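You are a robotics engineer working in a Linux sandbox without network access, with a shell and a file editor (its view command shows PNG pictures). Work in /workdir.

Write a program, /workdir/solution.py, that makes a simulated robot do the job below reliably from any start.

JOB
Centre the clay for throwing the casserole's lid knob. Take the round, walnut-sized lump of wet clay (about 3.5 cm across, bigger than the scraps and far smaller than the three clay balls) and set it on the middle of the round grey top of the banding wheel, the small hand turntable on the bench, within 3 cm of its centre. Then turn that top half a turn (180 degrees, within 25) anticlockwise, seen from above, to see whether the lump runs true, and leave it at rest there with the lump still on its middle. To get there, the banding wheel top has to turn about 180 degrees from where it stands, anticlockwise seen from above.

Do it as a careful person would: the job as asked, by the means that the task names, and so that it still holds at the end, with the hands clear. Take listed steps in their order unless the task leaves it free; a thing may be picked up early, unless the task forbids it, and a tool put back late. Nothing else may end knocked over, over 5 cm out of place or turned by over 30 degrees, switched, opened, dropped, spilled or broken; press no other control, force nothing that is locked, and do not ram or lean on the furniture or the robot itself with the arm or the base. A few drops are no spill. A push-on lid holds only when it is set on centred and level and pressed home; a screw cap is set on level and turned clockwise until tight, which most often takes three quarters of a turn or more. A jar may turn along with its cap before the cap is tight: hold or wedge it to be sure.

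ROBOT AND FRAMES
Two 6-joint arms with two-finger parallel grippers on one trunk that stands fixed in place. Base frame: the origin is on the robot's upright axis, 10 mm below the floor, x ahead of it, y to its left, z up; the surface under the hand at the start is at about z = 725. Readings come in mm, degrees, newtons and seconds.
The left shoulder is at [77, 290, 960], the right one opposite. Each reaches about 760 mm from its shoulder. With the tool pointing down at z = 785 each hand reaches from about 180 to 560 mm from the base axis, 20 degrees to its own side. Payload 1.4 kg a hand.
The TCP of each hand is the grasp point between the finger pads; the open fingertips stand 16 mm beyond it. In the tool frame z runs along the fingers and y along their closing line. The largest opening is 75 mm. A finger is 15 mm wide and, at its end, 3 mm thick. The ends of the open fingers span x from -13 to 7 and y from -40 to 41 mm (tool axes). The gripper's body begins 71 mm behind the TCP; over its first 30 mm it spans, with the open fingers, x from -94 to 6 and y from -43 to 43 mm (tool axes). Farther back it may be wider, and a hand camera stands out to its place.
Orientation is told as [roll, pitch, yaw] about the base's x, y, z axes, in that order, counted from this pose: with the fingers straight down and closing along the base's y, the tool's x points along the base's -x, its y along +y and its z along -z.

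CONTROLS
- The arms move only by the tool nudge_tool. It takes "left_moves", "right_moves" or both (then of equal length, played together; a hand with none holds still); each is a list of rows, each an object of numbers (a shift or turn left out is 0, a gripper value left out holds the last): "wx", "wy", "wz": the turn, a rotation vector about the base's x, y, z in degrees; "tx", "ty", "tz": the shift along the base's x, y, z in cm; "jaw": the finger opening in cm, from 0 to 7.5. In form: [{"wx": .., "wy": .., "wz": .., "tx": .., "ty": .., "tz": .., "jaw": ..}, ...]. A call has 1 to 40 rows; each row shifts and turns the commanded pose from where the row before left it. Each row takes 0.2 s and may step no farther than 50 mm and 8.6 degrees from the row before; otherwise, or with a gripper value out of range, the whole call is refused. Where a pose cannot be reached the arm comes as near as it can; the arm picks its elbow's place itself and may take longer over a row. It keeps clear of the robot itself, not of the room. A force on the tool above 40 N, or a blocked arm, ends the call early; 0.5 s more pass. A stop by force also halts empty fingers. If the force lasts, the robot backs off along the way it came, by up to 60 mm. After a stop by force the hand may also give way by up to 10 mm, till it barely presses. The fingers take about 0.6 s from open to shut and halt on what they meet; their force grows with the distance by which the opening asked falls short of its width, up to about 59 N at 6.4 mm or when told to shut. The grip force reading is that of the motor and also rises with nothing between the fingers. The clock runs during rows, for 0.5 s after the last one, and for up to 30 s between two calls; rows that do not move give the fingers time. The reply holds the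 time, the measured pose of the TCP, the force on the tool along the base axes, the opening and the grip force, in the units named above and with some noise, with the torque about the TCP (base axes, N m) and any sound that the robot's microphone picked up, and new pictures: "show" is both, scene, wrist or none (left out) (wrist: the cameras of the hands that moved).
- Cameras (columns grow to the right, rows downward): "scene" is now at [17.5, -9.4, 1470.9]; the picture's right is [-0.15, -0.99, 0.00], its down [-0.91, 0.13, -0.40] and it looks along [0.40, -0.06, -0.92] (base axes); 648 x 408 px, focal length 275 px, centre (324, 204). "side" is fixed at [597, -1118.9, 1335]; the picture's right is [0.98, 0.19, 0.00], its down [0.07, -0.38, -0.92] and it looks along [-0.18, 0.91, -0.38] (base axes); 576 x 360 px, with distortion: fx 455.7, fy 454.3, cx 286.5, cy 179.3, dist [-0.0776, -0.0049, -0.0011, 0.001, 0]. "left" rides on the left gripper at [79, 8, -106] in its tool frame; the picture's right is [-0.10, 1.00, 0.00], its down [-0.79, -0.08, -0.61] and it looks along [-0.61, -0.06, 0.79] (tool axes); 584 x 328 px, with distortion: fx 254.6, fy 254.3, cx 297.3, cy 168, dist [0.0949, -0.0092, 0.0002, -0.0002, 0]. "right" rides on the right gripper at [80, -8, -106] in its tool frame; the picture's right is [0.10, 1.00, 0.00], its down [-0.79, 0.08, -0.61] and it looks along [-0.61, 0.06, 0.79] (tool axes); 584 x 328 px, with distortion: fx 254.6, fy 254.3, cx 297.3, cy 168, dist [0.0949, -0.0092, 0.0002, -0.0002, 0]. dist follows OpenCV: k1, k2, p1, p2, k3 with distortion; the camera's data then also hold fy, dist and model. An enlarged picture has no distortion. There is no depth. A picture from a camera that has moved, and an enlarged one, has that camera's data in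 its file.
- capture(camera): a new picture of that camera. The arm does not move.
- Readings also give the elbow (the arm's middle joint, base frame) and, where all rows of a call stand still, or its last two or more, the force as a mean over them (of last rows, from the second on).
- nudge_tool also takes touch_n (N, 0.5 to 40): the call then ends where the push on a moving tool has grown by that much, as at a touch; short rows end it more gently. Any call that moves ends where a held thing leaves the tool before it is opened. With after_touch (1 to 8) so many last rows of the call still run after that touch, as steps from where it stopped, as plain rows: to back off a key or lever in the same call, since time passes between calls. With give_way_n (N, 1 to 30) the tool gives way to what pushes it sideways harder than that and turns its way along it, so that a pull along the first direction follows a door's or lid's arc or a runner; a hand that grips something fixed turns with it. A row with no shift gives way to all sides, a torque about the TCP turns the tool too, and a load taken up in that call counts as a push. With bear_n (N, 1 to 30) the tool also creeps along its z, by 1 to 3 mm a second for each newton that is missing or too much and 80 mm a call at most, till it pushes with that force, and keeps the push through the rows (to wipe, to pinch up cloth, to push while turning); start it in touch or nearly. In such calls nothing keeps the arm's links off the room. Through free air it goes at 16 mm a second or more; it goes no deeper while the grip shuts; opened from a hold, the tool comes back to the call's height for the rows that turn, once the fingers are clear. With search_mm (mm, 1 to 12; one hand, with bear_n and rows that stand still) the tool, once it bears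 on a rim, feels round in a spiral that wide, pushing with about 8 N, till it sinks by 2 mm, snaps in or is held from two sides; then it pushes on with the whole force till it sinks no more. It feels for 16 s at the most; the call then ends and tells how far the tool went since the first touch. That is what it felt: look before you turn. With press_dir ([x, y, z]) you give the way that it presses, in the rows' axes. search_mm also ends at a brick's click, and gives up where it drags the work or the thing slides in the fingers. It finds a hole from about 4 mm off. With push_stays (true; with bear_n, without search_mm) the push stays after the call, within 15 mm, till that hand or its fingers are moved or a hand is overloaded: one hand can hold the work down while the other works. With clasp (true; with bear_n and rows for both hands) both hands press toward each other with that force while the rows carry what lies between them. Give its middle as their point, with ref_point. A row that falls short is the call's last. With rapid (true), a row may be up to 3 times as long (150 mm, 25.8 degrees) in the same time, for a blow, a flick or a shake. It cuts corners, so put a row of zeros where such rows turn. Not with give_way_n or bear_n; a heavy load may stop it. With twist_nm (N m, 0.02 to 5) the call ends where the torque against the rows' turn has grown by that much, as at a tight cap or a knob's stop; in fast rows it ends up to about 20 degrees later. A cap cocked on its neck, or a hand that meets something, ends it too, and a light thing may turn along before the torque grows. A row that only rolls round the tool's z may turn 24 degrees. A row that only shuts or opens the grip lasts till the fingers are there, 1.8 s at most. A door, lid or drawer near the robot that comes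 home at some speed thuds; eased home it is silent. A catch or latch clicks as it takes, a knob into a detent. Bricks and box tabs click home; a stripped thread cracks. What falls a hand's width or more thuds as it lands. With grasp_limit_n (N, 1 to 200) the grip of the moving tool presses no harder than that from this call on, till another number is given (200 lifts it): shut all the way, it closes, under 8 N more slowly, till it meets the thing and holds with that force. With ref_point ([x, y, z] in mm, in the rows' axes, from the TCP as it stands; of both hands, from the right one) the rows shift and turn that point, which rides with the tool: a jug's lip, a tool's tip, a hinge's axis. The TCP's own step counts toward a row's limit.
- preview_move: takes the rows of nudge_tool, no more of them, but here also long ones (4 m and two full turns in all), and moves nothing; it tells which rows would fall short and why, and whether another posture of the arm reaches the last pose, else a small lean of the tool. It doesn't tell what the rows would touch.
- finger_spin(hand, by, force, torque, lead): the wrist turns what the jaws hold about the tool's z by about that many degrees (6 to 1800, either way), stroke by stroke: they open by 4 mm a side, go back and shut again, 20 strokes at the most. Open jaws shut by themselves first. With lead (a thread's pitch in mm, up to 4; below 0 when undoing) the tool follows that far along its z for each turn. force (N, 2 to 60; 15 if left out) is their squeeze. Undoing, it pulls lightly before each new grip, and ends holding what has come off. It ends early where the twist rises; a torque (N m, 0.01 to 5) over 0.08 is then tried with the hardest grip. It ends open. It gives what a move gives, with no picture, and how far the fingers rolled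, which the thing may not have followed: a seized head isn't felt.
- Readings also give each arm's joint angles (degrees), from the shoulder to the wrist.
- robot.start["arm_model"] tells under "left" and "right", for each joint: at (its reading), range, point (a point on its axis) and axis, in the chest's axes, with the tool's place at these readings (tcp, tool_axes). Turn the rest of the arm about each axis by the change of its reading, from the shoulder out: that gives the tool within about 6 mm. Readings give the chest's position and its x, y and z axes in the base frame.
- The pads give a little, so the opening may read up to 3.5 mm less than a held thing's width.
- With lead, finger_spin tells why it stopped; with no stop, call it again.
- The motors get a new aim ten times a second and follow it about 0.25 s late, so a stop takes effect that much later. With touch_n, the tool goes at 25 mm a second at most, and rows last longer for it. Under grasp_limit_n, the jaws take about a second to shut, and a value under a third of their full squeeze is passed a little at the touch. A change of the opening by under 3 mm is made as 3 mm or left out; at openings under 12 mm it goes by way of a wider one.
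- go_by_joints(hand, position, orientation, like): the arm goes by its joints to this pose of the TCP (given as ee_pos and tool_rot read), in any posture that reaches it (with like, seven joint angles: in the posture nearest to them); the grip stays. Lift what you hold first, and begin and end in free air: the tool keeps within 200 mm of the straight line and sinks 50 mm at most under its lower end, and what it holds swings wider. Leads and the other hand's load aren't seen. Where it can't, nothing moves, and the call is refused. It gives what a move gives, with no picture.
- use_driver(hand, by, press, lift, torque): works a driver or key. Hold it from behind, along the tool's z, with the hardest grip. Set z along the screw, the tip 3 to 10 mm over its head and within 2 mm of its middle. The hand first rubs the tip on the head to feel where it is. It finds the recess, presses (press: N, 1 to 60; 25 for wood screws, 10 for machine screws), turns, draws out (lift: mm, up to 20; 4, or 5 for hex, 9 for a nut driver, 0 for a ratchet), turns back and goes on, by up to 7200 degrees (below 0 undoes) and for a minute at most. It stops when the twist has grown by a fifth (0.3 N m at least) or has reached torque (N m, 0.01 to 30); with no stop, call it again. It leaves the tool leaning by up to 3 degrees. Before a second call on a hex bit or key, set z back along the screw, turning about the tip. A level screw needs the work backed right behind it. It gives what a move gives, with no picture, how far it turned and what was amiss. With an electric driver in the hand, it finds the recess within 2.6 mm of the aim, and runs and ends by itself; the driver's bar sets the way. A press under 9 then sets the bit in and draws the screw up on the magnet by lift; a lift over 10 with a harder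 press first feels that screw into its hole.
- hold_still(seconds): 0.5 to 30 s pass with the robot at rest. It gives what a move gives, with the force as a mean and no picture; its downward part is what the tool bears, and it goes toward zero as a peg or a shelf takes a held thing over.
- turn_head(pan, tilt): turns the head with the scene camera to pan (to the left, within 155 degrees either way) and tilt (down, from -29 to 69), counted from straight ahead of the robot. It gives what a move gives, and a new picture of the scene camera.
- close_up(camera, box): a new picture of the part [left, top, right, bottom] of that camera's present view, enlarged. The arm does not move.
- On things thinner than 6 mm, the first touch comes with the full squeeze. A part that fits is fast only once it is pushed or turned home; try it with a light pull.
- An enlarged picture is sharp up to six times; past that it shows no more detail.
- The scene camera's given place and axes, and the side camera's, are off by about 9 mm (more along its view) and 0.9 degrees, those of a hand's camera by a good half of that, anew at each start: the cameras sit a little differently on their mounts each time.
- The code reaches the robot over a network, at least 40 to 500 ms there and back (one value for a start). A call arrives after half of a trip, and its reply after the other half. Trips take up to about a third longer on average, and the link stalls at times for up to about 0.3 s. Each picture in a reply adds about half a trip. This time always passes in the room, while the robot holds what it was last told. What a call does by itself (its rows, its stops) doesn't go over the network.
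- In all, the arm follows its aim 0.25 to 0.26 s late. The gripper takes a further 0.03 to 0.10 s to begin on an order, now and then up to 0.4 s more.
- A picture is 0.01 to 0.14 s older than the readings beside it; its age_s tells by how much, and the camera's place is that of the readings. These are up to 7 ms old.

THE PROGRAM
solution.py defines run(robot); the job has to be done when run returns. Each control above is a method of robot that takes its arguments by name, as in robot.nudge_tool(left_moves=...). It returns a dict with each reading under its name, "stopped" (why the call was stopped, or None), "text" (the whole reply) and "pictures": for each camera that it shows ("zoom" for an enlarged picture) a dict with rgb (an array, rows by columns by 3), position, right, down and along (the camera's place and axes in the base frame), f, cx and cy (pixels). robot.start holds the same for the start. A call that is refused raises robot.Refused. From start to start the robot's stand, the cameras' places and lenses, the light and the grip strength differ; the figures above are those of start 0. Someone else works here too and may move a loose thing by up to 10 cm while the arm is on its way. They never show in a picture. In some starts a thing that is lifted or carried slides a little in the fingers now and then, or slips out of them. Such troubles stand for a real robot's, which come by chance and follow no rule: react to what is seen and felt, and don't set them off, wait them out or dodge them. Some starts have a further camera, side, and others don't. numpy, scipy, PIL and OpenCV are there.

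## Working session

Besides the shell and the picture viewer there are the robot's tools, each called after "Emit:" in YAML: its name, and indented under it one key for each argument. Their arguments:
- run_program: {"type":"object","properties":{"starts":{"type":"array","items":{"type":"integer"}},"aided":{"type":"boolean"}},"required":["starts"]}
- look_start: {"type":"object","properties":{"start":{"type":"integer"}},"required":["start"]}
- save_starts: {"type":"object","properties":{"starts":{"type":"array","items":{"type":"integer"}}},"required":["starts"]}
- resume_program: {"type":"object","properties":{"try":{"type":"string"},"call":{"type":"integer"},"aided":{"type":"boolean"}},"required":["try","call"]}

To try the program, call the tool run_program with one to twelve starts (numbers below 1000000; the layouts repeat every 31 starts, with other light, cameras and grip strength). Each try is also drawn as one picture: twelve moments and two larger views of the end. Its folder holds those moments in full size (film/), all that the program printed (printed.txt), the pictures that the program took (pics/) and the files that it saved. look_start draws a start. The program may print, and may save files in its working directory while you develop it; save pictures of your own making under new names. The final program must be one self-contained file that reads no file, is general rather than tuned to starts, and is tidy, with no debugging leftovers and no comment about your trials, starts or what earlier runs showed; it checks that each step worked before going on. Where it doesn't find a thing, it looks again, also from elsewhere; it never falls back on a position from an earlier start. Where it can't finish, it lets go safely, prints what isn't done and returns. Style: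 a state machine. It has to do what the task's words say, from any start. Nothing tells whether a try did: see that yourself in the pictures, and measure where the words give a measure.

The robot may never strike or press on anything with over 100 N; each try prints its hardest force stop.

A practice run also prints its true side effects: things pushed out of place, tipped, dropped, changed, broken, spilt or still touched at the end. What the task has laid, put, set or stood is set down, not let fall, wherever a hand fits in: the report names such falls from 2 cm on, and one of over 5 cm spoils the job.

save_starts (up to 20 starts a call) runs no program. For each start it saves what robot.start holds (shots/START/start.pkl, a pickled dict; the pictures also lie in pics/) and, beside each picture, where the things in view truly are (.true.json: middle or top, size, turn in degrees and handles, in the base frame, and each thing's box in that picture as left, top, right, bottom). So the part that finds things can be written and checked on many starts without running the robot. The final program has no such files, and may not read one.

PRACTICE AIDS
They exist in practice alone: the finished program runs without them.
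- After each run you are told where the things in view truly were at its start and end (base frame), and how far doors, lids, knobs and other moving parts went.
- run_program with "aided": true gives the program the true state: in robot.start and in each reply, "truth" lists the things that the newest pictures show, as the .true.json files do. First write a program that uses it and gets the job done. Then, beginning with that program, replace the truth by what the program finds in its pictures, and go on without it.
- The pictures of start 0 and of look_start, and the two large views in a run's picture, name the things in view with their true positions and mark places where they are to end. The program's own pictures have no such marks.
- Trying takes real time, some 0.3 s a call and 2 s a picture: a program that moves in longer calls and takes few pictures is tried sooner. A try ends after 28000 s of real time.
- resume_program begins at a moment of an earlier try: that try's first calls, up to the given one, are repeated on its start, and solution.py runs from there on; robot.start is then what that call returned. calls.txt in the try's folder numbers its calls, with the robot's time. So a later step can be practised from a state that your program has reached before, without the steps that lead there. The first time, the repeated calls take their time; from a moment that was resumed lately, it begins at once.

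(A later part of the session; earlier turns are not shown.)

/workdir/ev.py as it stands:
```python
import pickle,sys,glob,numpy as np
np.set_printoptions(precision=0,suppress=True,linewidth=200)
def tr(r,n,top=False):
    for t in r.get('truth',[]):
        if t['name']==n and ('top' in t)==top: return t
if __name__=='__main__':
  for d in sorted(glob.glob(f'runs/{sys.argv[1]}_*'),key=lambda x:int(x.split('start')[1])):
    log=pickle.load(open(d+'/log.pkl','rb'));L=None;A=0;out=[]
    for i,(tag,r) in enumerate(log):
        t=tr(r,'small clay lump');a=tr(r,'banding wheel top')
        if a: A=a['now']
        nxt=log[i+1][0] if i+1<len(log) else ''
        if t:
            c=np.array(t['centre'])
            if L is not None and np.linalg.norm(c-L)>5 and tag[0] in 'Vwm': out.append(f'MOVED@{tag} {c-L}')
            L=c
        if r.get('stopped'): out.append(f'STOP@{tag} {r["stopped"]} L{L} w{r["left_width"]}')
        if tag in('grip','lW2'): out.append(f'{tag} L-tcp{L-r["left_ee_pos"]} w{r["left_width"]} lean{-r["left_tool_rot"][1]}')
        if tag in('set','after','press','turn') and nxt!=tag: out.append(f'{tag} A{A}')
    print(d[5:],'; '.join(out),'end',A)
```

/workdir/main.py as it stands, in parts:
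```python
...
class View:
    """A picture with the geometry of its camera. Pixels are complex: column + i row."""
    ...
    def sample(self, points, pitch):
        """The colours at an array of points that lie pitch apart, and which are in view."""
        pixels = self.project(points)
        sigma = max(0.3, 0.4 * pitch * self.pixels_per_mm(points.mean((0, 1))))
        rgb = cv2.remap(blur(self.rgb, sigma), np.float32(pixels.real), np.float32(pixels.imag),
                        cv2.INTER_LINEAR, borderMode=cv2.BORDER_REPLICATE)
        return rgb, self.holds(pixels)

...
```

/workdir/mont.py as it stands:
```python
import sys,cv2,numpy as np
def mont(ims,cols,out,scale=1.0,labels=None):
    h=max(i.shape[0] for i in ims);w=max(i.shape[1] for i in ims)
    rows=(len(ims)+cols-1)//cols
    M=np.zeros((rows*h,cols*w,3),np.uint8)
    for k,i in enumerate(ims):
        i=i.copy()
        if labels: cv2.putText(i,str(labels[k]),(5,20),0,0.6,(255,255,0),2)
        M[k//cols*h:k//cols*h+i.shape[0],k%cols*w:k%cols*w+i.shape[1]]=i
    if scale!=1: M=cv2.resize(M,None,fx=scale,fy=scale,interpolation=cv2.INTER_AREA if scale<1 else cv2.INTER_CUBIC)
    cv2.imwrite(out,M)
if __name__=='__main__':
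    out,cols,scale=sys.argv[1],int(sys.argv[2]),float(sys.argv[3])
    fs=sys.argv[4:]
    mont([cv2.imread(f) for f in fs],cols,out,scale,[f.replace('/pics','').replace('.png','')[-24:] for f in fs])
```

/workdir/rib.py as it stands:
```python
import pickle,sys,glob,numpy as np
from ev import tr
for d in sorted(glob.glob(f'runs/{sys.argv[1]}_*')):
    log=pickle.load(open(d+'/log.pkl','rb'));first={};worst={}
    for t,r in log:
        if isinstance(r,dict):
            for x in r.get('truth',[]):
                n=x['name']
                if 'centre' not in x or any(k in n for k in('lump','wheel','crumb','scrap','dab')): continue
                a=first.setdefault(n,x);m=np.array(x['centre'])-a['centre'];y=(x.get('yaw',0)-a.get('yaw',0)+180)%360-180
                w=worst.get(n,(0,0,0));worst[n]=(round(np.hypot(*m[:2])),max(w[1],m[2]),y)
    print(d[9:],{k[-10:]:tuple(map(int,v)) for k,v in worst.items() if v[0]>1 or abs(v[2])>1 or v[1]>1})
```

Emit:
run_program:
  starts: [12,23,24,25,26,27,28,29,30,31,32,33]
  aided: true

```text
start 12: the program ran to its end; ended at 138 s after 99 calls; force stops 0; side effects: none; picture: runs/012_start12/film.png
truly, at the start (base frame, mm): small clay lump middle [618.0, 255.0, 735.0]; banding wheel top [420.0, -145.0, 802.0], turned 177.0 degrees; banding wheel top middle [420.0, -145.0, 794.0], turned to -0.0 degrees (shut 0.0, open 360.0); banding wheel middle [420.0, -145.0, 747.0], turned 177.0 degrees; middle-sized clay ball middle [569.0, 64.0, 753.0]; muddy round sponge middle [498.0, 285.0, 733.0]; wet clay dab middle [457.0, 351.0, 734.0]; top bench drawer middle [418.0, -79.0, 581.0], slid to 0.0 (shut 0.0, open 360.0); pointed wooden rib middle [565.0, 229.0, 725.0], turned -83.0 degrees
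truly, at the end (base frame, mm): small clay lump middle [417.0, -145.0, 816.0]; banding wheel top [420.0, -145.0, 802.0], turned -4.0 degrees; banding wheel top middle [420.0, -145.0, 794.0], turned to 179.5 degrees (shut 0.0, open 360.0); dry clay scrap middle [333.0, -508.0, 724.0], turned -83.0 degrees; dry clay scrap middle [382.0, -502.0, 727.0], turned -83.0 degrees; plaster block middle [405.0, -602.0, 739.0], turned -83.0 degrees; wet clay dab middle [457.0, 351.0, 734.0]; muddy round sponge middle [498.0, 285.0, 733.0]; kitchen scale tare button middle [583.0, -510.0, 741.0], slid to -0.0 (shut 0.0, open 2.0); dry clay crumb middle [463.0, 541.0, 649.0], turned -63.0 degrees; muddy loop tool middle [435.0, -772.0, 729.0], turned -83.0 degrees; dry clay crumb middle [459.0, 571.0, 644.0], turned -83.0 degrees; dry clay crumb middle [489.0, 457.0, 643.0], turned -73.0 degrees; wet clay casserole middle [599.0, 631.0, 770.0]; dry clay crumb middle [530.0, 465.0, 643.0], turned -13.0 degrees; dry clay crumb middle [540.0, 445.0, 643.0], turned 17.0 degrees
truly, parts that move: banding wheel top turns from 0 (shut) to 360 (open) degrees: -0 at the start, -0.5 to 179.6 on the way, 179.5 at the end; top bench drawer slides from 0 (shut) to 360 (open) mm: 0 at the start, 0 to 0 on the way, 0 at the end; kitchen scale tare button slides from 0 (shut) to 2 (open) mm: -0 at the start, -0 to -0 on the way, -0 at the end; middle bench drawer slides from 0 (shut) to 360 (open) mm: 0 at the start, 0 to 0 on the way, 0 at the end
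The lump is 4 mm from the middle; the top has turned 179 degrees.
Done.

start 23: the program ran to its end; ended at 135 s after 101 calls; force stops 0; side effects: none; picture: runs/012_start23/film.png
truly, at the start (base frame, mm): small clay lump middle [652.0, 303.0, 732.0]; banding wheel top [451.0, -95.0, 799.0], turned 176.0 degrees; banding wheel top middle [451.0, -95.0, 791.0], turned to -0.0 degrees (shut 0.0, open 360.0); banding wheel middle [451.0, -95.0, 743.0], turned 176.0 degrees; muddy round sponge middle [533.0, 334.0, 730.0]; wet clay dab middle [492.0, 400.0, 731.0]; middle-sized clay ball middle [602.0, 113.0, 749.0]; pointed wooden rib middle [599.0, 277.0, 721.0], turned -84.0 degrees; top bench drawer middle [450.0, -29.0, 578.0], slid to 0.0 (shut 0.0, open 360.0); dry clay scrap middle [409.0, -452.0, 724.0], turned -84.0 degrees
truly, at the end (base frame, mm): small clay lump middle [448.0, -97.0, 813.0]; banding wheel top [451.0, -95.0, 799.0], turned -5.0 degrees; banding wheel top middle [451.0, -95.0, 791.0], turned to 179.2 degrees (shut 0.0, open 360.0); dry clay scrap middle [360.0, -458.0, 720.0], turned -84.0 degrees; dry clay scrap middle [409.0, -452.0, 724.0], turned -84.0 degrees; plaster block middle [431.0, -552.0, 735.0], turned -84.0 degrees; wet clay dab middle [492.0, 400.0, 731.0]; muddy round sponge middle [533.0, 334.0, 730.0]; muddy loop tool middle [459.0, -722.0, 725.0], turned -84.0 degrees; kitchen scale tare button middle [610.0, -461.0, 737.0], slid to -0.0 (shut 0.0, open 2.0); dry clay crumb middle [500.0, 591.0, 646.0], turned -64.0 degrees; dry clay crumb middle [526.0, 507.0, 640.0], turned -74.0 degrees; dry clay crumb middle [497.0, 621.0, 640.0], turned -84.0 degrees
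truly, parts that move: banding wheel top turns from 0 (shut) to 360 (open) degrees: -0 at the start, -0 to 179.2 on the way, 179.2 at the end; top bench drawer slides from 0 (shut) to 360 (open) mm: 0 at the start, 0 to 0 on the way, 0 at the end; kitchen scale tare button slides from 0 (shut) to 2 (open) mm: -0 at the start, -0 to -0 on the way, -0 at the end; middle bench drawer slides from 0 (shut) to 360 (open) mm: 0 at the start, 0 to 0 on the way, 0 at the end
The lump is 4 mm from the middle; the top has turned 179 degrees.
Done.

start 24: the program ran to its end; ended at 113 s after 93 calls; force stops 0; side effects: none; picture: runs/012_start24/film.png
truly, at the start (base frame, mm): small clay lump middle [660.0, 193.0, 735.0]; banding wheel top [419.0, -183.0, 802.0], turned 170.0 degrees; banding wheel top middle [419.0, -183.0, 794.0], turned to -0.0 degrees (shut 0.0, open 360.0); wet clay dab middle [511.0, 306.0, 734.0]; muddy round sponge middle [544.0, 236.0, 733.0]; banding wheel middle [419.0, -183.0, 747.0], turned 170.0 degrees; pointed wooden rib middle [605.0, 173.0, 725.0], turned -90.0 degrees; middle-sized clay ball middle [590.0, 9.0, 753.0]; square wooden rib middle [687.0, 284.0, 724.0], turned -90.0 degrees; dry clay scrap middle [710.0, 230.0, 728.0], turned 10.0 degrees; dry clay crumb middle [555.0, 408.0, 643.0], turned -80.0 degrees; dry clay scrap middle [722.0, 215.0, 726.0], turned -66.0 degrees; wet clay scrap middle [722.0, 262.0, 726.0]; wet clay scrap middle [734.0, 234.0, 731.0]
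truly, at the end (base frame, mm): small clay lump middle [416.0, -179.0, 816.0]; banding wheel top [419.0, -183.0, 802.0], turned -10.0 degrees; banding wheel top middle [419.0, -183.0, 794.0], turned to 179.2 degrees (shut 0.0, open 360.0); dry clay scrap middle [342.0, -534.0, 727.0], turned -90.0 degrees; dry clay scrap middle [292.0, -534.0, 724.0], turned -90.0 degrees; plaster block middle [353.0, -635.0, 739.0], turned -90.0 degrees; wet clay dab middle [511.0, 306.0, 734.0]; banding wheel middle [419.0, -183.0, 747.0], turned 170.0 degrees; kitchen scale middle [621.0, -502.0, 731.0], turned -86.0 degrees; muddy round sponge middle [544.0, 236.0, 733.0]; dry clay crumb middle [539.0, 494.0, 649.0], turned -70.0 degrees; muddy loop tool middle [364.0, -808.0, 729.0], turned -90.0 degrees; dry clay crumb middle [538.0, 525.0, 644.0], turned -90.0 degrees; dry clay crumb middle [555.0, 408.0, 643.0], turned -80.0 degrees
truly, parts that move: banding wheel top turns from 0 (shut) to 360 (open) degrees: -0 at the start, -0 to 179.2 on the way, 179.2 at the end; kitchen scale tare button slides from 0 (shut) to 2 (open) mm: -0 at the start, -0 to -0 on the way, -0 at the end; top bench drawer slides from 0 (shut) to 360 (open) mm: 0 at the start, 0 to 0 on the way, 0 at the end; middle bench drawer slides from 0 (shut) to 360 (open) mm: 0 at the start, 0 to 0 on the way, 0 at the end
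The lump is 7 mm from the middle; the top has turned 179 degrees.
Done.

start 25: the program ran to its end; ended at 110 s after 93 calls; force stops 0; side effects: none; picture: runs/012_start25/film.png
truly, at the start (base frame, mm): small clay lump middle [638.0, 177.0, 726.0]; banding wheel top [374.0, -184.0, 793.0], turned 167.0 degrees; banding wheel top middle [374.0, -184.0, 785.0], turned to -0.0 degrees (shut 0.0, open 360.0); banding wheel middle [374.0, -184.0, 737.0], turned 167.0 degrees; muddy round sponge middle [524.0, 227.0, 723.0]; middle-sized clay ball middle [557.0, -3.0, 743.0]; wet clay dab middle [495.0, 298.0, 725.0]; pointed wooden rib middle [581.0, 159.0, 715.0], turned -93.0 degrees; small clay ball middle [673.0, -35.0, 740.0]
truly, at the end (base frame, mm): small clay lump middle [373.0, -180.0, 807.0]; banding wheel top [374.0, -184.0, 793.0], turned -12.0 degrees; banding wheel top middle [374.0, -184.0, 785.0], turned to 181.3 degrees (shut 0.0, open 360.0); plaster block middle [282.0, -631.0, 729.0], turned -93.0 degrees; kitchen scale tare button middle [472.0, -571.0, 731.0], slid to -0.0 (shut 0.0, open 2.0); wet clay dab middle [495.0, 298.0, 725.0]; kitchen scale middle [557.0, -515.0, 721.0], turned -89.0 degrees; banding wheel middle [374.0, -184.0, 737.0], turned 167.0 degrees; muddy loop tool middle [281.0, -804.0, 719.0], turned -93.0 degrees; muddy round sponge middle [524.0, 227.0, 723.0]; dry clay crumb middle [534.0, 485.0, 639.0], turned -73.0 degrees; dry clay crumb middle [536.0, 515.0, 634.0], turned -93.0 degrees
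truly, parts that move: banding wheel top turns from 0 (shut) to 360 (open) degrees: -0 at the start, -0 to 181.3 on the way, 181.3 at the end; kitchen scale tare button slides from 0 (shut) to 2 (open) mm: -0 at the start, -0 to -0 on the way, -0 at the end
The lump is 6 mm from the middle; the top has turned 181 degrees.
Done.

start 26: the program ran to its end; ended at 130 s after 101 calls; force stops 0; side effects: none; picture: runs/012_start26/film.png
truly, at the start (base frame, mm): small clay lump middle [680.0, 257.0, 720.0]; banding wheel top [462.0, -133.0, 787.0], turned 174.0 degrees; banding wheel top middle [462.0, -133.0, 779.0], turned to -0.0 degrees (shut 0.0, open 360.0); banding wheel middle [462.0, -133.0, 731.0], turned 174.0 degrees; muddy round sponge middle [562.0, 293.0, 718.0]; wet clay dab middle [525.0, 361.0, 719.0]; middle-sized clay ball middle [621.0, 69.0, 737.0]; pointed wooden rib middle [626.0, 233.0, 709.0], turned -86.0 degrees; top bench drawer middle [463.0, -66.0, 566.0], slid to 0.0 (shut 0.0, open 360.0)
truly, at the end (base frame, mm): small clay lump middle [463.0, -123.0, 801.0]; banding wheel top [462.0, -133.0, 787.0], turned -5.0 degrees; banding wheel top middle [462.0, -133.0, 779.0], turned to 180.8 degrees (shut 0.0, open 360.0); dry clay scrap middle [355.0, -490.0, 708.0], turned -86.0 degrees; dry clay scrap middle [405.0, -487.0, 712.0], turned -86.0 degrees; plaster block middle [423.0, -588.0, 723.0], turned -86.0 degrees; wet clay dab middle [525.0, 361.0, 719.0]; kitchen scale tare button middle [605.0, -505.0, 725.0], slid to -0.0 (shut 0.0, open 2.0); muddy loop tool middle [443.0, -759.0, 714.0], turned -86.0 degrees; muddy round sponge middle [562.0, 293.0, 718.0]
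truly, parts that move: banding wheel top turns from 0 (shut) to 360 (open) degrees: -0 at the start, -0 to 180.8 on the way, 180.8 at the end; top bench drawer slides from 0 (shut) to 360 (open) mm: 0 at the start, 0 to 0 on the way, 0 at the end; kitchen scale tare button slides from 0 (shut) to 2 (open) mm: -0 at the start, -0 to -0 on the way, -0 at the end; middle bench drawer slides from 0 (shut) to 360 (open) mm: 0 at the start, 0 to 0 on the way, 0 at the end
The lump is 12 mm from the middle; the top has turned 181 degrees.
Done.

start 27: the program ran to its end; ended at 715 s after 559 calls; force stops 0; side effects: none; picture: runs/012_start27/film.png
truly, at the start (base frame, mm): small clay lump middle [598.0, 216.0, 732.0]; banding wheel top [688.0, -221.0, 800.0], turned -145.0 degrees; banding wheel top middle [688.0, -221.0, 791.0], turned to -0.0 degrees (shut 0.0, open 360.0); wet clay dab middle [412.0, 193.0, 732.0]; muddy round sponge middle [485.0, 166.0, 730.0]; pointed wooden rib middle [573.0, 163.0, 722.0], turned -45.0 degrees; dry clay crumb middle [372.0, 297.0, 640.0], turned -35.0 degrees; dry clay crumb middle [301.0, 347.0, 646.0], turned -25.0 degrees; square wooden rib middle [554.0, 300.0, 721.0], turned -45.0 degrees; dry clay crumb middle [400.0, 328.0, 640.0], turned 25.0 degrees; dry clay crumb middle [421.0, 319.0, 640.0], turned 55.0 degrees; dry clay chip middle [445.0, 304.0, 640.0], turned -45.0 degrees; dry clay crumb middle [279.0, 369.0, 641.0], turned -45.0 degrees; dry clay chip middle [459.0, 318.0, 640.0], turned -45.0 degrees; dry clay scrap middle [608.0, 278.0, 725.0], turned 54.0 degrees; banding wheel middle [688.0, -221.0, 744.0], turned -145.0 degrees
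truly, at the end (base frame, mm): small clay lump middle [670.0, 188.0, 732.0]; banding wheel top [688.0, -221.0, 800.0], turned -145.0 degrees; banding wheel top middle [688.0, -221.0, 791.0], turned to -0.0 degrees (shut 0.0, open 360.0); wet clay casserole middle [353.0, 502.0, 767.0]; muddy throwing bat middle [353.0, 502.0, 687.0], turned -45.0 degrees; wheel head middle [353.0, 502.0, 674.0], turned to 0.0 degrees (shut 0.0, open 360.0); dry clay crumb middle [279.0, 369.0, 641.0], turned -45.0 degrees; dry clay crumb middle [301.0, 347.0, 646.0], turned -25.0 degrees; dry clay crumb middle [427.0, 365.0, 641.0], turned 5.0 degrees; dry clay crumb middle [458.0, 389.0, 639.0], turned 85.0 degrees; dry clay crumb middle [400.0, 328.0, 640.0], turned 25.0 degrees; wet clay dab middle [412.0, 193.0, 732.0]; square wooden rib middle [554.0, 300.0, 721.0], turned -45.0 degrees; dry clay crumb middle [372.0, 297.0, 640.0], turned -35.0 degrees; dry clay crumb middle [421.0, 319.0, 640.0], turned 55.0 degrees; dry clay chip middle [470.0, 335.0, 640.0], turned -45.0 degrees
truly, parts that move: banding wheel top turns from 0 (shut) to 360 (open) degrees: -0 at the start, -0 to -0 on the way, -0 at the end; wheel head turns from 0 (shut) to 360 (open) degrees: 0 at the start, 0 to 0 on the way, 0 at the end; top bench drawer slides from 0 (shut) to 360 (open) mm: 0 at the start, 0 to 0 on the way, 0 at the end
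Setback in carry: the left hand fell short
Setback in carry: the left hand fell short
Setback in carry: the left hand fell short
Setback in carry: the left hand fell short
Setback in carry: the left hand fell short
Setback in carry: the left hand fell short
Setback in carry: the left hand fell short
Setback in carry: the left hand fell short
Not done: the lump has not been set on the middle of the wheel.
Not done: the half turn is not confirmed; the top was last seen at 0 degrees.

start 28: the program ran to its end; ended at 127 s after 102 calls; force stops 0; side effects: none; picture: runs/012_start28/film.png
truly, at the start (base frame, mm): small clay lump middle [647.0, 277.0, 723.0]; banding wheel top [432.0, -115.0, 791.0], turned 174.0 degrees; banding wheel top middle [432.0, -115.0, 782.0], turned to -0.0 degrees (shut 0.0, open 360.0); banding wheel middle [432.0, -115.0, 735.0], turned 174.0 degrees; muddy round sponge middle [528.0, 312.0, 721.0]; wet clay dab middle [490.0, 379.0, 723.0]; pointed wooden rib middle [593.0, 252.0, 713.0], turned -86.0 degrees; middle-sized clay ball middle [589.0, 88.0, 741.0]; top bench drawer middle [433.0, -48.0, 569.0], slid to 0.0 (shut 0.0, open 360.0); square wooden rib middle [667.0, 369.0, 712.0], turned -86.0 degrees; dry clay scrap middle [694.0, 317.0, 716.0], turned 14.0 degrees
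truly, at the end (base frame, mm): small clay lump middle [429.0, -110.0, 804.0]; banding wheel top [432.0, -115.0, 791.0], turned -5.0 degrees; banding wheel top middle [432.0, -115.0, 782.0], turned to 180.4 degrees (shut 0.0, open 360.0); dry clay scrap middle [328.0, -474.0, 712.0], turned -86.0 degrees; dry clay scrap middle [378.0, -470.0, 715.0], turned -86.0 degrees; plaster block middle [397.0, -570.0, 727.0], turned -86.0 degrees; wet clay dab middle [490.0, 379.0, 723.0]; kitchen scale tare button middle [578.0, -486.0, 729.0], slid to -0.0 (shut 0.0, open 2.0); muddy round sponge middle [528.0, 312.0, 721.0]; muddy loop tool middle [419.0, -742.0, 717.0], turned -86.0 degrees; dry clay crumb middle [505.0, 569.0, 637.0], turned -66.0 degrees; dry clay crumb middle [527.0, 484.0, 631.0], turned -76.0 degrees; dry clay crumb middle [502.0, 599.0, 632.0], turned -86.0 degrees
truly, parts that move: banding wheel top turns from 0 (shut) to 360 (open) degrees: -0 at the start, -0 to 180.4 on the way, 180.4 at the end; top bench drawer slides from 0 (shut) to 360 (open) mm: 0 at the start, 0 to 0 on the way, 0 at the end; kitchen scale tare button slides from 0 (shut) to 2 (open) mm: -0 at the start, -0 to -0 on the way, -0 at the end; middle bench drawer slides from 0 (shut) to 360 (open) mm: 0 at the start, 0 to 0 on the way, 0 at the end
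The lump is 7 mm from the middle; the top has turned 181 degrees.
Done.

start 29: the program ran to its end; ended at 134 s after 97 calls; force stops 0; side effects: none; picture: runs/012_start29/film.png
truly, at the start (base frame, mm): small clay lump middle [650.0, 185.0, 733.0]; banding wheel top [383.0, -173.0, 800.0], turned 166.0 degrees; banding wheel top middle [383.0, -173.0, 792.0], turned to -0.0 degrees (shut 0.0, open 360.0); banding wheel middle [383.0, -173.0, 745.0], turned 166.0 degrees; middle-sized clay ball middle [567.0, 6.0, 751.0]; muddy round sponge middle [538.0, 236.0, 731.0]; wet clay dab middle [509.0, 308.0, 732.0]; pointed wooden rib middle [594.0, 168.0, 723.0], turned -94.0 degrees
truly, at the end (base frame, mm): small clay lump middle [381.0, -174.0, 814.0]; banding wheel top [383.0, -173.0, 800.0], turned -15.0 degrees; banding wheel top middle [383.0, -173.0, 792.0], turned to 178.5 degrees (shut 0.0, open 360.0); plaster block middle [285.0, -619.0, 737.0], turned -94.0 degrees; kitchen scale tare button middle [476.0, -561.0, 739.0], slid to -0.0 (shut 0.0, open 2.0); wet clay dab middle [509.0, 308.0, 732.0]; kitchen scale middle [562.0, -505.0, 729.0], turned -90.0 degrees; muddy loop tool middle [283.0, -792.0, 727.0], turned -94.0 degrees; muddy round sponge middle [538.0, 236.0, 731.0]; banding wheel middle [383.0, -173.0, 745.0], turned 166.0 degrees; dry clay crumb middle [550.0, 494.0, 647.0], turned -74.0 degrees; dry clay crumb middle [552.0, 524.0, 642.0], turned -94.0 degrees
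truly, parts that move: banding wheel top turns from 0 (shut) to 360 (open) degrees: -0 at the start, -0 to 178.5 on the way, 178.5 at the end; kitchen scale tare button slides from 0 (shut) to 2 (open) mm: -0 at the start, -0 to -0 on the way, -0 at the end; top bench drawer slides from 0 (shut) to 360 (open) mm: 0 at the start, 0 to 0 on the way, 0 at the end
The lump is 4 mm from the middle; the top has turned 179 degrees.
Done.

start 30: the program ran to its end; ended at 129 s after 95 calls; force stops 0; side effects: none; picture: runs/012_start30/film.png
truly, at the start (base frame, mm): small clay lump middle [697.0, 193.0, 735.0]; banding wheel top [433.0, -167.0, 802.0], turned 167.0 degrees; banding wheel top middle [433.0, -167.0, 794.0], turned to -0.0 degrees (shut 0.0, open 360.0); banding wheel middle [433.0, -167.0, 746.0], turned 167.0 degrees; wet clay dab middle [555.0, 315.0, 734.0]; muddy round sponge middle [584.0, 243.0, 732.0]; pointed wooden rib middle [640.0, 176.0, 724.0], turned -93.0 degrees; middle-sized clay ball middle [615.0, 13.0, 752.0]
truly, at the end (base frame, mm): small clay lump middle [437.0, -170.0, 816.0]; banding wheel top [433.0, -167.0, 802.0], turned -14.0 degrees; banding wheel top middle [433.0, -167.0, 794.0], turned to 178.9 degrees (shut 0.0, open 360.0); dry clay scrap middle [333.0, -512.0, 726.0], turned -93.0 degrees; dry clay scrap middle [283.0, -510.0, 723.0], turned -93.0 degrees; plaster block middle [339.0, -614.0, 738.0], turned -93.0 degrees; kitchen scale tare button middle [529.0, -554.0, 740.0], slid to -0.0 (shut 0.0, open 2.0); wet clay dab middle [555.0, 315.0, 734.0]; muddy loop tool middle [338.0, -787.0, 728.0], turned -93.0 degrees; kitchen scale middle [615.0, -498.0, 730.0], turned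 -89.0 degrees; banding wheel middle [433.0, -167.0, 746.0], turned 167.0 degrees
truly, parts that move: banding wheel top turns from 0 (shut) to 360 (open) degrees: -0 at the start, -0 to 178.9 on the way, 178.9 at the end; kitchen scale tare button slides from 0 (shut) to 2 (open) mm: -0 at the start, -0 to -0 on the way, -0 at the end; top bench drawer slides from 0 (shut) to 360 (open) mm: 0 at the start, 0 to 0 on the way, 0 at the end; middle bench drawer slides from 0 (shut) to 360 (open) mm: 0 at the start, 0 to 0 on the way, 0 at the end
The lump is 4 mm from the middle; the top has turned 179 degrees.
Done.

start 31: the program ran to its end; ended at 118 s after 102 calls; force stops 0; side effects: none; picture: runs/012_start31/film.png
truly, at the start (base frame, mm): small clay lump middle [655.0, 177.0, 719.0]; banding wheel top [404.0, -193.0, 786.0], turned 169.0 degrees; banding wheel top middle [404.0, -193.0, 778.0], turned to -0.0 degrees (shut 0.0, open 360.0); banding wheel middle [404.0, -193.0, 730.0], turned 169.0 degrees; middle-sized clay ball middle [580.0, -5.0, 736.0]; muddy round sponge middle [540.0, 223.0, 717.0]; wet clay dab middle [508.0, 294.0, 718.0]; top bench drawer middle [412.0, -126.0, 565.0], slid to 0.0 (shut 0.0, open 360.0); pointed wooden rib middle [599.0, 158.0, 708.0], turned -91.0 degrees; small clay ball middle [697.0, -33.0, 733.0]
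truly, at the end (base frame, mm): small clay lump middle [397.0, -194.0, 800.0]; banding wheel top [404.0, -193.0, 786.0], turned -13.0 degrees; banding wheel top middle [404.0, -193.0, 778.0], turned to 178.5 degrees (shut 0.0, open 360.0); plaster block middle [327.0, -643.0, 722.0], turned -91.0 degrees; kitchen scale tare button middle [516.0, -576.0, 724.0], slid to -0.0 (shut 0.0, open 2.0); wet clay dab middle [508.0, 294.0, 718.0]; kitchen scale middle [599.0, -516.0, 714.0], turned -87.0 degrees; muddy loop tool middle [333.0, -816.0, 713.0], turned -91.0 degrees; banding wheel middle [404.0, -193.0, 730.0], turned 169.0 degrees; dry clay crumb middle [540.0, 481.0, 633.0], turned -71.0 degrees
truly, parts that move: banding wheel top turns from 0 (shut) to 360 (open) degrees: -0 at the start, -1.8 to 178.5 on the way, 178.5 at the end; top bench drawer slides from 0 (shut) to 360 (open) mm: 0 at the start, 0 to 0 on the way, 0 at the end; kitchen scale tare button slides from 0 (shut) to 2 (open) mm: -0 at the start, -0 to -0 on the way, -0 at the end
The lump is 9 mm from the middle; the top has turned 179 degrees.
Done.

start 32: the program ran to its end; ended at 130 s after 103 calls; force stops 0; side effects: none; picture: runs/012_start32/film.png
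truly, at the start (base frame, mm): small clay lump middle [601.0, 271.0, 720.0]; banding wheel top [398.0, -127.0, 787.0], turned 176.0 degrees; banding wheel top middle [398.0, -127.0, 779.0], turned to -0.0 degrees (shut 0.0, open 360.0); banding wheel middle [398.0, -127.0, 731.0], turned 176.0 degrees; middle-sized clay ball middle [549.0, 80.0, 737.0]; muddy round sponge middle [481.0, 302.0, 718.0]; wet clay dab middle [441.0, 368.0, 719.0]; pointed wooden rib middle [548.0, 245.0, 709.0], turned -84.0 degrees; top bench drawer middle [397.0, -60.0, 566.0], slid to 0.0 (shut 0.0, open 360.0)
truly, at the end (base frame, mm): small clay lump middle [396.0, -125.0, 801.0]; banding wheel top [398.0, -127.0, 787.0], turned -4.0 degrees; banding wheel top middle [398.0, -127.0, 779.0], turned to 179.7 degrees (shut 0.0, open 360.0); dry clay scrap middle [305.0, -489.0, 708.0], turned -84.0 degrees; dry clay scrap middle [355.0, -484.0, 712.0], turned -84.0 degrees; plaster block middle [377.0, -584.0, 723.0], turned -84.0 degrees; wet clay dab middle [441.0, 368.0, 719.0]; kitchen scale tare button middle [555.0, -494.0, 725.0], slid to -0.0 (shut 0.0, open 2.0); muddy round sponge middle [481.0, 302.0, 718.0]; muddy loop tool middle [404.0, -754.0, 713.0], turned -84.0 degrees; dry clay crumb middle [450.0, 558.0, 634.0], turned -64.0 degrees; wet clay casserole middle [587.0, 647.0, 754.0]; dry clay crumb middle [446.0, 589.0, 628.0], turned -84.0 degrees; dry clay crumb middle [474.0, 474.0, 628.0], turned -74.0 degrees; kitchen scale middle [630.0, -425.0, 715.0], turned -80.0 degrees; dry clay crumb middle [516.0, 482.0, 627.0], turned -14.0 degrees
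truly, parts that move: banding wheel top turns from 0 (shut) to 360 (open) degrees: -0 at the start, -0 to 179.7 on the way, 179.7 at the end; top bench drawer slides from 0 (shut) to 360 (open) mm: 0 at the start, 0 to 0 on the way, 0 at the end; kitchen scale tare button slides from 0 (shut) to 2 (open) mm: -0 at the start, -0 to -0 on the way, -0 at the end
The lump is 6 mm from the middle; the top has turned 180 degrees.
Done.

start 33: the program ran to its end; ended at 125 s after 101 calls; force stops 0; side effects: none; picture: runs/012_start33/film.png
truly, at the start (base frame, mm): small clay lump middle [657.0, 264.0, 734.0]; banding wheel top [423.0, -117.0, 802.0], turned 171.0 degrees; banding wheel top middle [423.0, -117.0, 793.0], turned to -0.0 degrees (shut 0.0, open 360.0); banding wheel middle [423.0, -117.0, 746.0], turned 171.0 degrees; muddy round sponge middle [540.0, 304.0, 732.0]; wet clay dab middle [505.0, 374.0, 734.0]; middle-sized clay ball middle [590.0, 78.0, 752.0]; pointed wooden rib middle [602.0, 242.0, 724.0], turned -88.0 degrees; top bench drawer middle [427.0, -50.0, 580.0], slid to 0.0 (shut 0.0, open 360.0); dry clay scrap middle [705.0, 302.0, 727.0], turned 11.0 degrees
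truly, at the end (base frame, mm): small clay lump middle [418.0, -117.0, 815.0]; banding wheel top [423.0, -117.0, 802.0], turned -9.0 degrees; banding wheel top middle [423.0, -117.0, 793.0], turned to 179.4 degrees (shut 0.0, open 360.0); dry clay scrap middle [352.0, -469.0, 726.0], turned -89.0 degrees; plaster block middle [365.0, -570.0, 738.0], turned -89.0 degrees; wet clay dab middle [505.0, 374.0, 734.0]; kitchen scale tare button middle [551.0, -495.0, 740.0], slid to -0.0 (shut 0.0, open 2.0); muddy loop tool middle [379.0, -743.0, 728.0], turned -89.0 degrees; muddy round sponge middle [540.0, 304.0, 732.0]; kitchen scale middle [631.0, -432.0, 730.0], turned -85.0 degrees; dry clay crumb middle [529.0, 562.0, 648.0], turned -69.0 degrees; dry clay crumb middle [547.0, 477.0, 642.0], turned -79.0 degrees; dry clay crumb middle [528.0, 593.0, 643.0], turned -89.0 degrees
truly, parts that move: banding wheel top turns from 0 (shut) to 360 (open) degrees: -0 at the start, -0 to 179.4 on the way, 179.4 at the end; top bench drawer slides from 0 (shut) to 360 (open) mm: 0 at the start, 0 to 0 on the way, 0 at the end; kitchen scale tare button slides from 0 (shut) to 2 (open) mm: -0 at the start, -0 to -0 on the way, -0 at the end; middle bench drawer slides from 0 (shut) to 360 (open) mm: 0 at the start, 0 to 0 on the way, 0 at the end
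The lump is 6 mm from the middle; the top has turned 179 degrees.
Done.
```

```bash
cd /workdir && python3 sm.py 012; python3 rib.py 012
```

```text
start12 |SURV W0.67 L1.87 |REAC L1.58 L1.80 L2.17 |GRAS rest(-9,1,-4)ln26 L1.98 miss(9,-3,-3)c1 w32 |CARR W0.35 w32 |SET_ rest(7,2,-1)ln27 w32 |SURV W0.63 359° L2.38 |TURN W0.38 84° 161° 179° |SURV W0.67 179° L2.48 |FINI
start23 |SURV W0.65 L1.73 |REAC L1.66 L1.98 L2.11 |GRAS rest(-6,4,-5)ln30 L1.72 miss(7,-7,-5)c2 w33 |CARR W0.37 w33 |SET_ rest(6,6,2)ln31 w33 |SURV W0.62 0° L2.36 |TURN W0.54 84° 160° 179° |SURV W0.66 179° L2.39 |FINI
start24 |SURV W0.64 L1.88 |REAC L1.83 L1.78 L1.97 |GRAS rest(-9,1,-1)ln36 L1.65 miss(4,-2,-5)c1 w33 |CARR W0.39 w33 |SET_ rest(8,0,9)ln37 w33 |SURV W0.62 0° L2.44 |TURN W0.51 88° 155° 176° 179° |SURV W0.69 179° L2.57 |FINI
start25 |SURV W0.58 L1.82 |REAC L1.85 L2.10 L2.05 |GRAS rest(-11,-1,5)ln31 L1.76 miss(9,-0,-11)c3 w33 |CARR W0.43 w33 |SET_ rest(5,3,17)ln32 w33 |SURV W0.55 6° L2.29 |TURN W0.48 96° 168° 181° |SURV W0.60 181° L2.43 |FINI
start26 |SURV W0.65 L1.80 |REAC L1.77 L1.90 L1.87 |GRAS rest(-9,-0,-8)ln35 L1.44 miss(10,1,-4)c3 w33 |CARR W0.52 w33 |SET_ rest(7,-1,1)ln35 w33 |SURV W0.61 0° L2.43 |TURN W0.60 81° 163° 181° |SURV W0.59 181° L2.43 |FINI
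start27 |SURV W0.58 L1.89 |REAC L1.92 L1.91 L1.95 |GRAS rest(-6,1,-0)ln37 L2.10 miss(-3,-2,-6)c2 rest(-4,2,-4)ln37 L2.05 miss(-1,-1,-5)c4 rest(-3,1,-4)ln37 L2.10 miss(-2,-1,-4)c4 w30 |CARR SHORT |RECO w30 rest(2,-1,4)ln37 |SURV W0.62 0° L1.86 |REAC L1.78 L1.87 L2.05 |GRAS rest(-6,2,-2)ln38 L1.97 miss(3,-2,-2)c2 w30 |CARR SHORT |RECO w30 rest(3,-1,2)ln36 |SURV W0.62 0° L1.31 L2.05 |REAC L2.01 L1.86 L1.88 |GRAS rest(-12,4,0)ln36 L2.17 miss(8,-4,-3)c2 w30 |CARR SHORT |RECO w30 rest(2,-2,1)ln37 |SURV W0.64 0° L1.99 |REAC L2.07 L1.91 L2.03 |GRAS rest(-11,5,-0)ln37 L2.07 miss(7,-4,-4)c2 w30 |CARR SHORT |RECO w30 rest(0,-3,2)ln36 |SURV W0.63 0° L1.34 L1.89 |REAC L2.10 L2.05 L1.91 |GRAS rest(-15,1,1)ln36 L2.11 miss(10,-2,-3)c2 w30 |CARR SHORT |RECO w30 rest(1,-1,2)ln36 |SURV W0.65 0° L2.16 |REAC L2.17 L2.08 L1.99 |GRAS rest(-13,-0,-3)ln37 L2.03 miss(15,2,-4)c1 rest(-12,-1,-1)ln37 L2.01 miss(10,1,-4)c1 w30 |CARR SHORT |RECO w30 rest(3,1,3)ln36 |SURV W0.64 0° L1.33 L2.27 |REAC L2.21 L2.18 L2.20 |GRAS rest(-14,-2,-1)ln36 L2.10 miss(13,1,-3)c1 w30 |CARR SHORT |RECO w30 rest(1,-1,2)ln36 |SURV W0.64 0° L1.31 L2.42 |REAC L2.33 L2.17 L2.16 |GRAS rest(-9,3,-2)ln37 L2.15 miss(7,-3,-3)c1 w30 |CARR SHORT |RECO w30 rest(2,-1,2)ln36 |GIVE
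start28 |SURV W0.60 L1.76 |REAC L1.71 L1.91 L2.18 |GRAS rest(-8,1,-8)ln26 L1.74 miss(10,-4,-5)c2 w33 |CARR W0.53 w33 |SET_ rest(6,3,3)ln28 w33 |SURV W0.57 0° L2.30 |TURN W0.54 77° 154° 180° |SURV W0.63 181° L2.25 |FINI
start29 |SURV W0.63 L1.78 |REAC L1.78 L2.02 L2.21 |GRAS rest(-8,2,-4)ln31 L1.72 miss(2,-3,-8)c2 w34 |CARR W0.41 w34 |SET_ rest(6,5,6)ln33 w34 |SURV W0.61 0° L2.27 |TURN W0.63 88° 159° 179° |SURV W0.65 179° L2.40 |FINI
start30 |SURV W0.60 L1.65 |REAC L1.58 L1.76 L2.06 |GRAS rest(-8,1,4)ln44 L1.71 miss(3,-1,-5)c5 w34 |CARR W0.41 w34 |SET_ rest(4,4,10)ln44 w34 |SURV W0.61 0° L2.29 |TURN W0.53 91° 157° 177° 179° |SURV W0.56 179° L2.46 |FINI
start31 |SURV W0.59 L1.92 |REAC L1.81 L2.00 L2.03 |GRAS rest(-10,4,-3)ln34 L1.76 miss(9,-4,-8)c4 w32 |CARR W0.41 w32 |SET_ rest(4,3,9)ln35 w32 |SURV W0.56 358° L2.42 |TURN W0.58 91° 158° 176° 178° |SURV W0.63 179° L2.58 |FINI
start32 |SURV W0.58 L1.84 |REAC L1.57 L1.74 L2.04 |GRAS rest(-10,1,-1)ln22 L1.77 miss(8,-3,-5)c1 w33 |CARR W0.42 w33 |SET_ rest(5,0,-7)ln24 w33 |SURV W0.57 0° L2.30 |TURN W0.53 86° 158° 177° 179° |SURV W0.61 180° L2.52 |FINI
start33 |SURV W0.65 L1.91 |REAC L1.74 L1.86 L1.88 |GRAS rest(-9,-2,-4)ln30 L1.40 miss(7,2,-1)c2 w34 |CARR W0.52 w34 |SET_ rest(7,0,0)ln32 w34 |SURV W0.62 0° L2.44 |TURN W0.45 75° 147° 179° |SURV W0.70 179° L2.52 |FINI
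start12 {}
start23 {}
start24 {}
start25 {}
start26 {}
start27 {' clay chip': (0, 5, 0), 'wooden rib': (4, 0, 2)}
start28 {}
start29 {'wooden rib': (1, 0, 2)}
start30 {' clay chip': (77, 5, 0)}
start31 {}
start32 {}
start33 {}
```

```bash
cd /workdir && cp main.py main_v1.py && python3 - <<'EOF'
from main import *
import json,glob
from mont import mont
d='runs/012_start27/pics/'
f=sorted(glob.glob(d+'*_scene.png'))[1];z=sorted(glob.glob(d+'*_zoom.png'))
p=json.load(open(f[:-3]+'json'));p['rgb']=cv2.imread(f)
v=View(p);r,c=np.mgrid[0:408,0:648]*2.;pts=np.stack([1000-r,600-c,718+0*r],-1)
top=np.uint8(v.sample(pts,2)[0])
for y in(300,-300):
    for R in(400,640): cv2.circle(top,((600-y)//2,(1000-60)//2),R//2,(255,0,0) if y>0 else (0,160,0),1)
mont([p['rgb'],top,cv2.imread(z[6]),cv2.imread(z[9])],2,'v/a.png',1,['head','top-down 2mm/px','V0','V3'])
EOF
sed 's/array//g; s/  */ /g' runs/012_start27/dbg.txt | grep "find_lump\|locate" | cut -c1-110 | sed -n '1,19p'; grep "'1.3" runs/012_start27/dbg.txt | cut -c1-120 | head -2
```

```text
 find_lump near [ 689.2 -219.6 803. ] -> None
 find_lump near [400. -60. 722.] -> None
 find_lump near [400. 240. 722.] -> None
 find_lump near [660. -60. 722.] -> None
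 find_lump near [660. 240. 722.] -> ('1.89', ([597.9, 217.7, 720.4]), 17.3)
 find_lump near [597.9 217.7 720.4] -> ('1.92', ([600.9, 217.5, 725. ]), 17.4)
 locate_lump [597.7 218.1 726.2] 0.05
 find_lump near [597.7 218.1 726.2] -> ('1.91', ([599.5, 217.9, 728.7]), 17.0)
 locate_lump [601.6 217.5 727.3] 0.17
 find_lump near [601.6 217.5 727.3] -> ('1.95', ([602.3, 215.2, 729.3]), 16.9)
 locate_lump [603.6 214.8 728.9] 0.63
 find_lump near [603.6 214.8 728.9] -> ('2.10', ([604.1, 213.4, 731.1]), 16.4)
 locate_lump [600.1 214.5 732.4] 1.80
 find_lump near [600.1 214.5 732.4] -> ('2.05', ([599.9, 216.1, 730.5]), 17.8)
 locate_lump [598.4 215.7 732. ] 3.61
 find_lump near [598.4 215.7 732. ] -> ('2.10', ([598.3, 216. , 731. ]), 17.6)
 locate_lump [596.8 216.2 732. ] 4.39
 find_lump near [ 691.2 -220.3 801.1] -> None
 find_lump near [400. -60. 720.1] -> None
   find_lump near [400.  240.  722.1] -> ('1.31', array([408.6, 193.6, 722.6]), 15.9)
   find_lump near [400.  240.  722.3] -> ('1.34', array([409.1, 193.5, 722.9]), 15.9)
```

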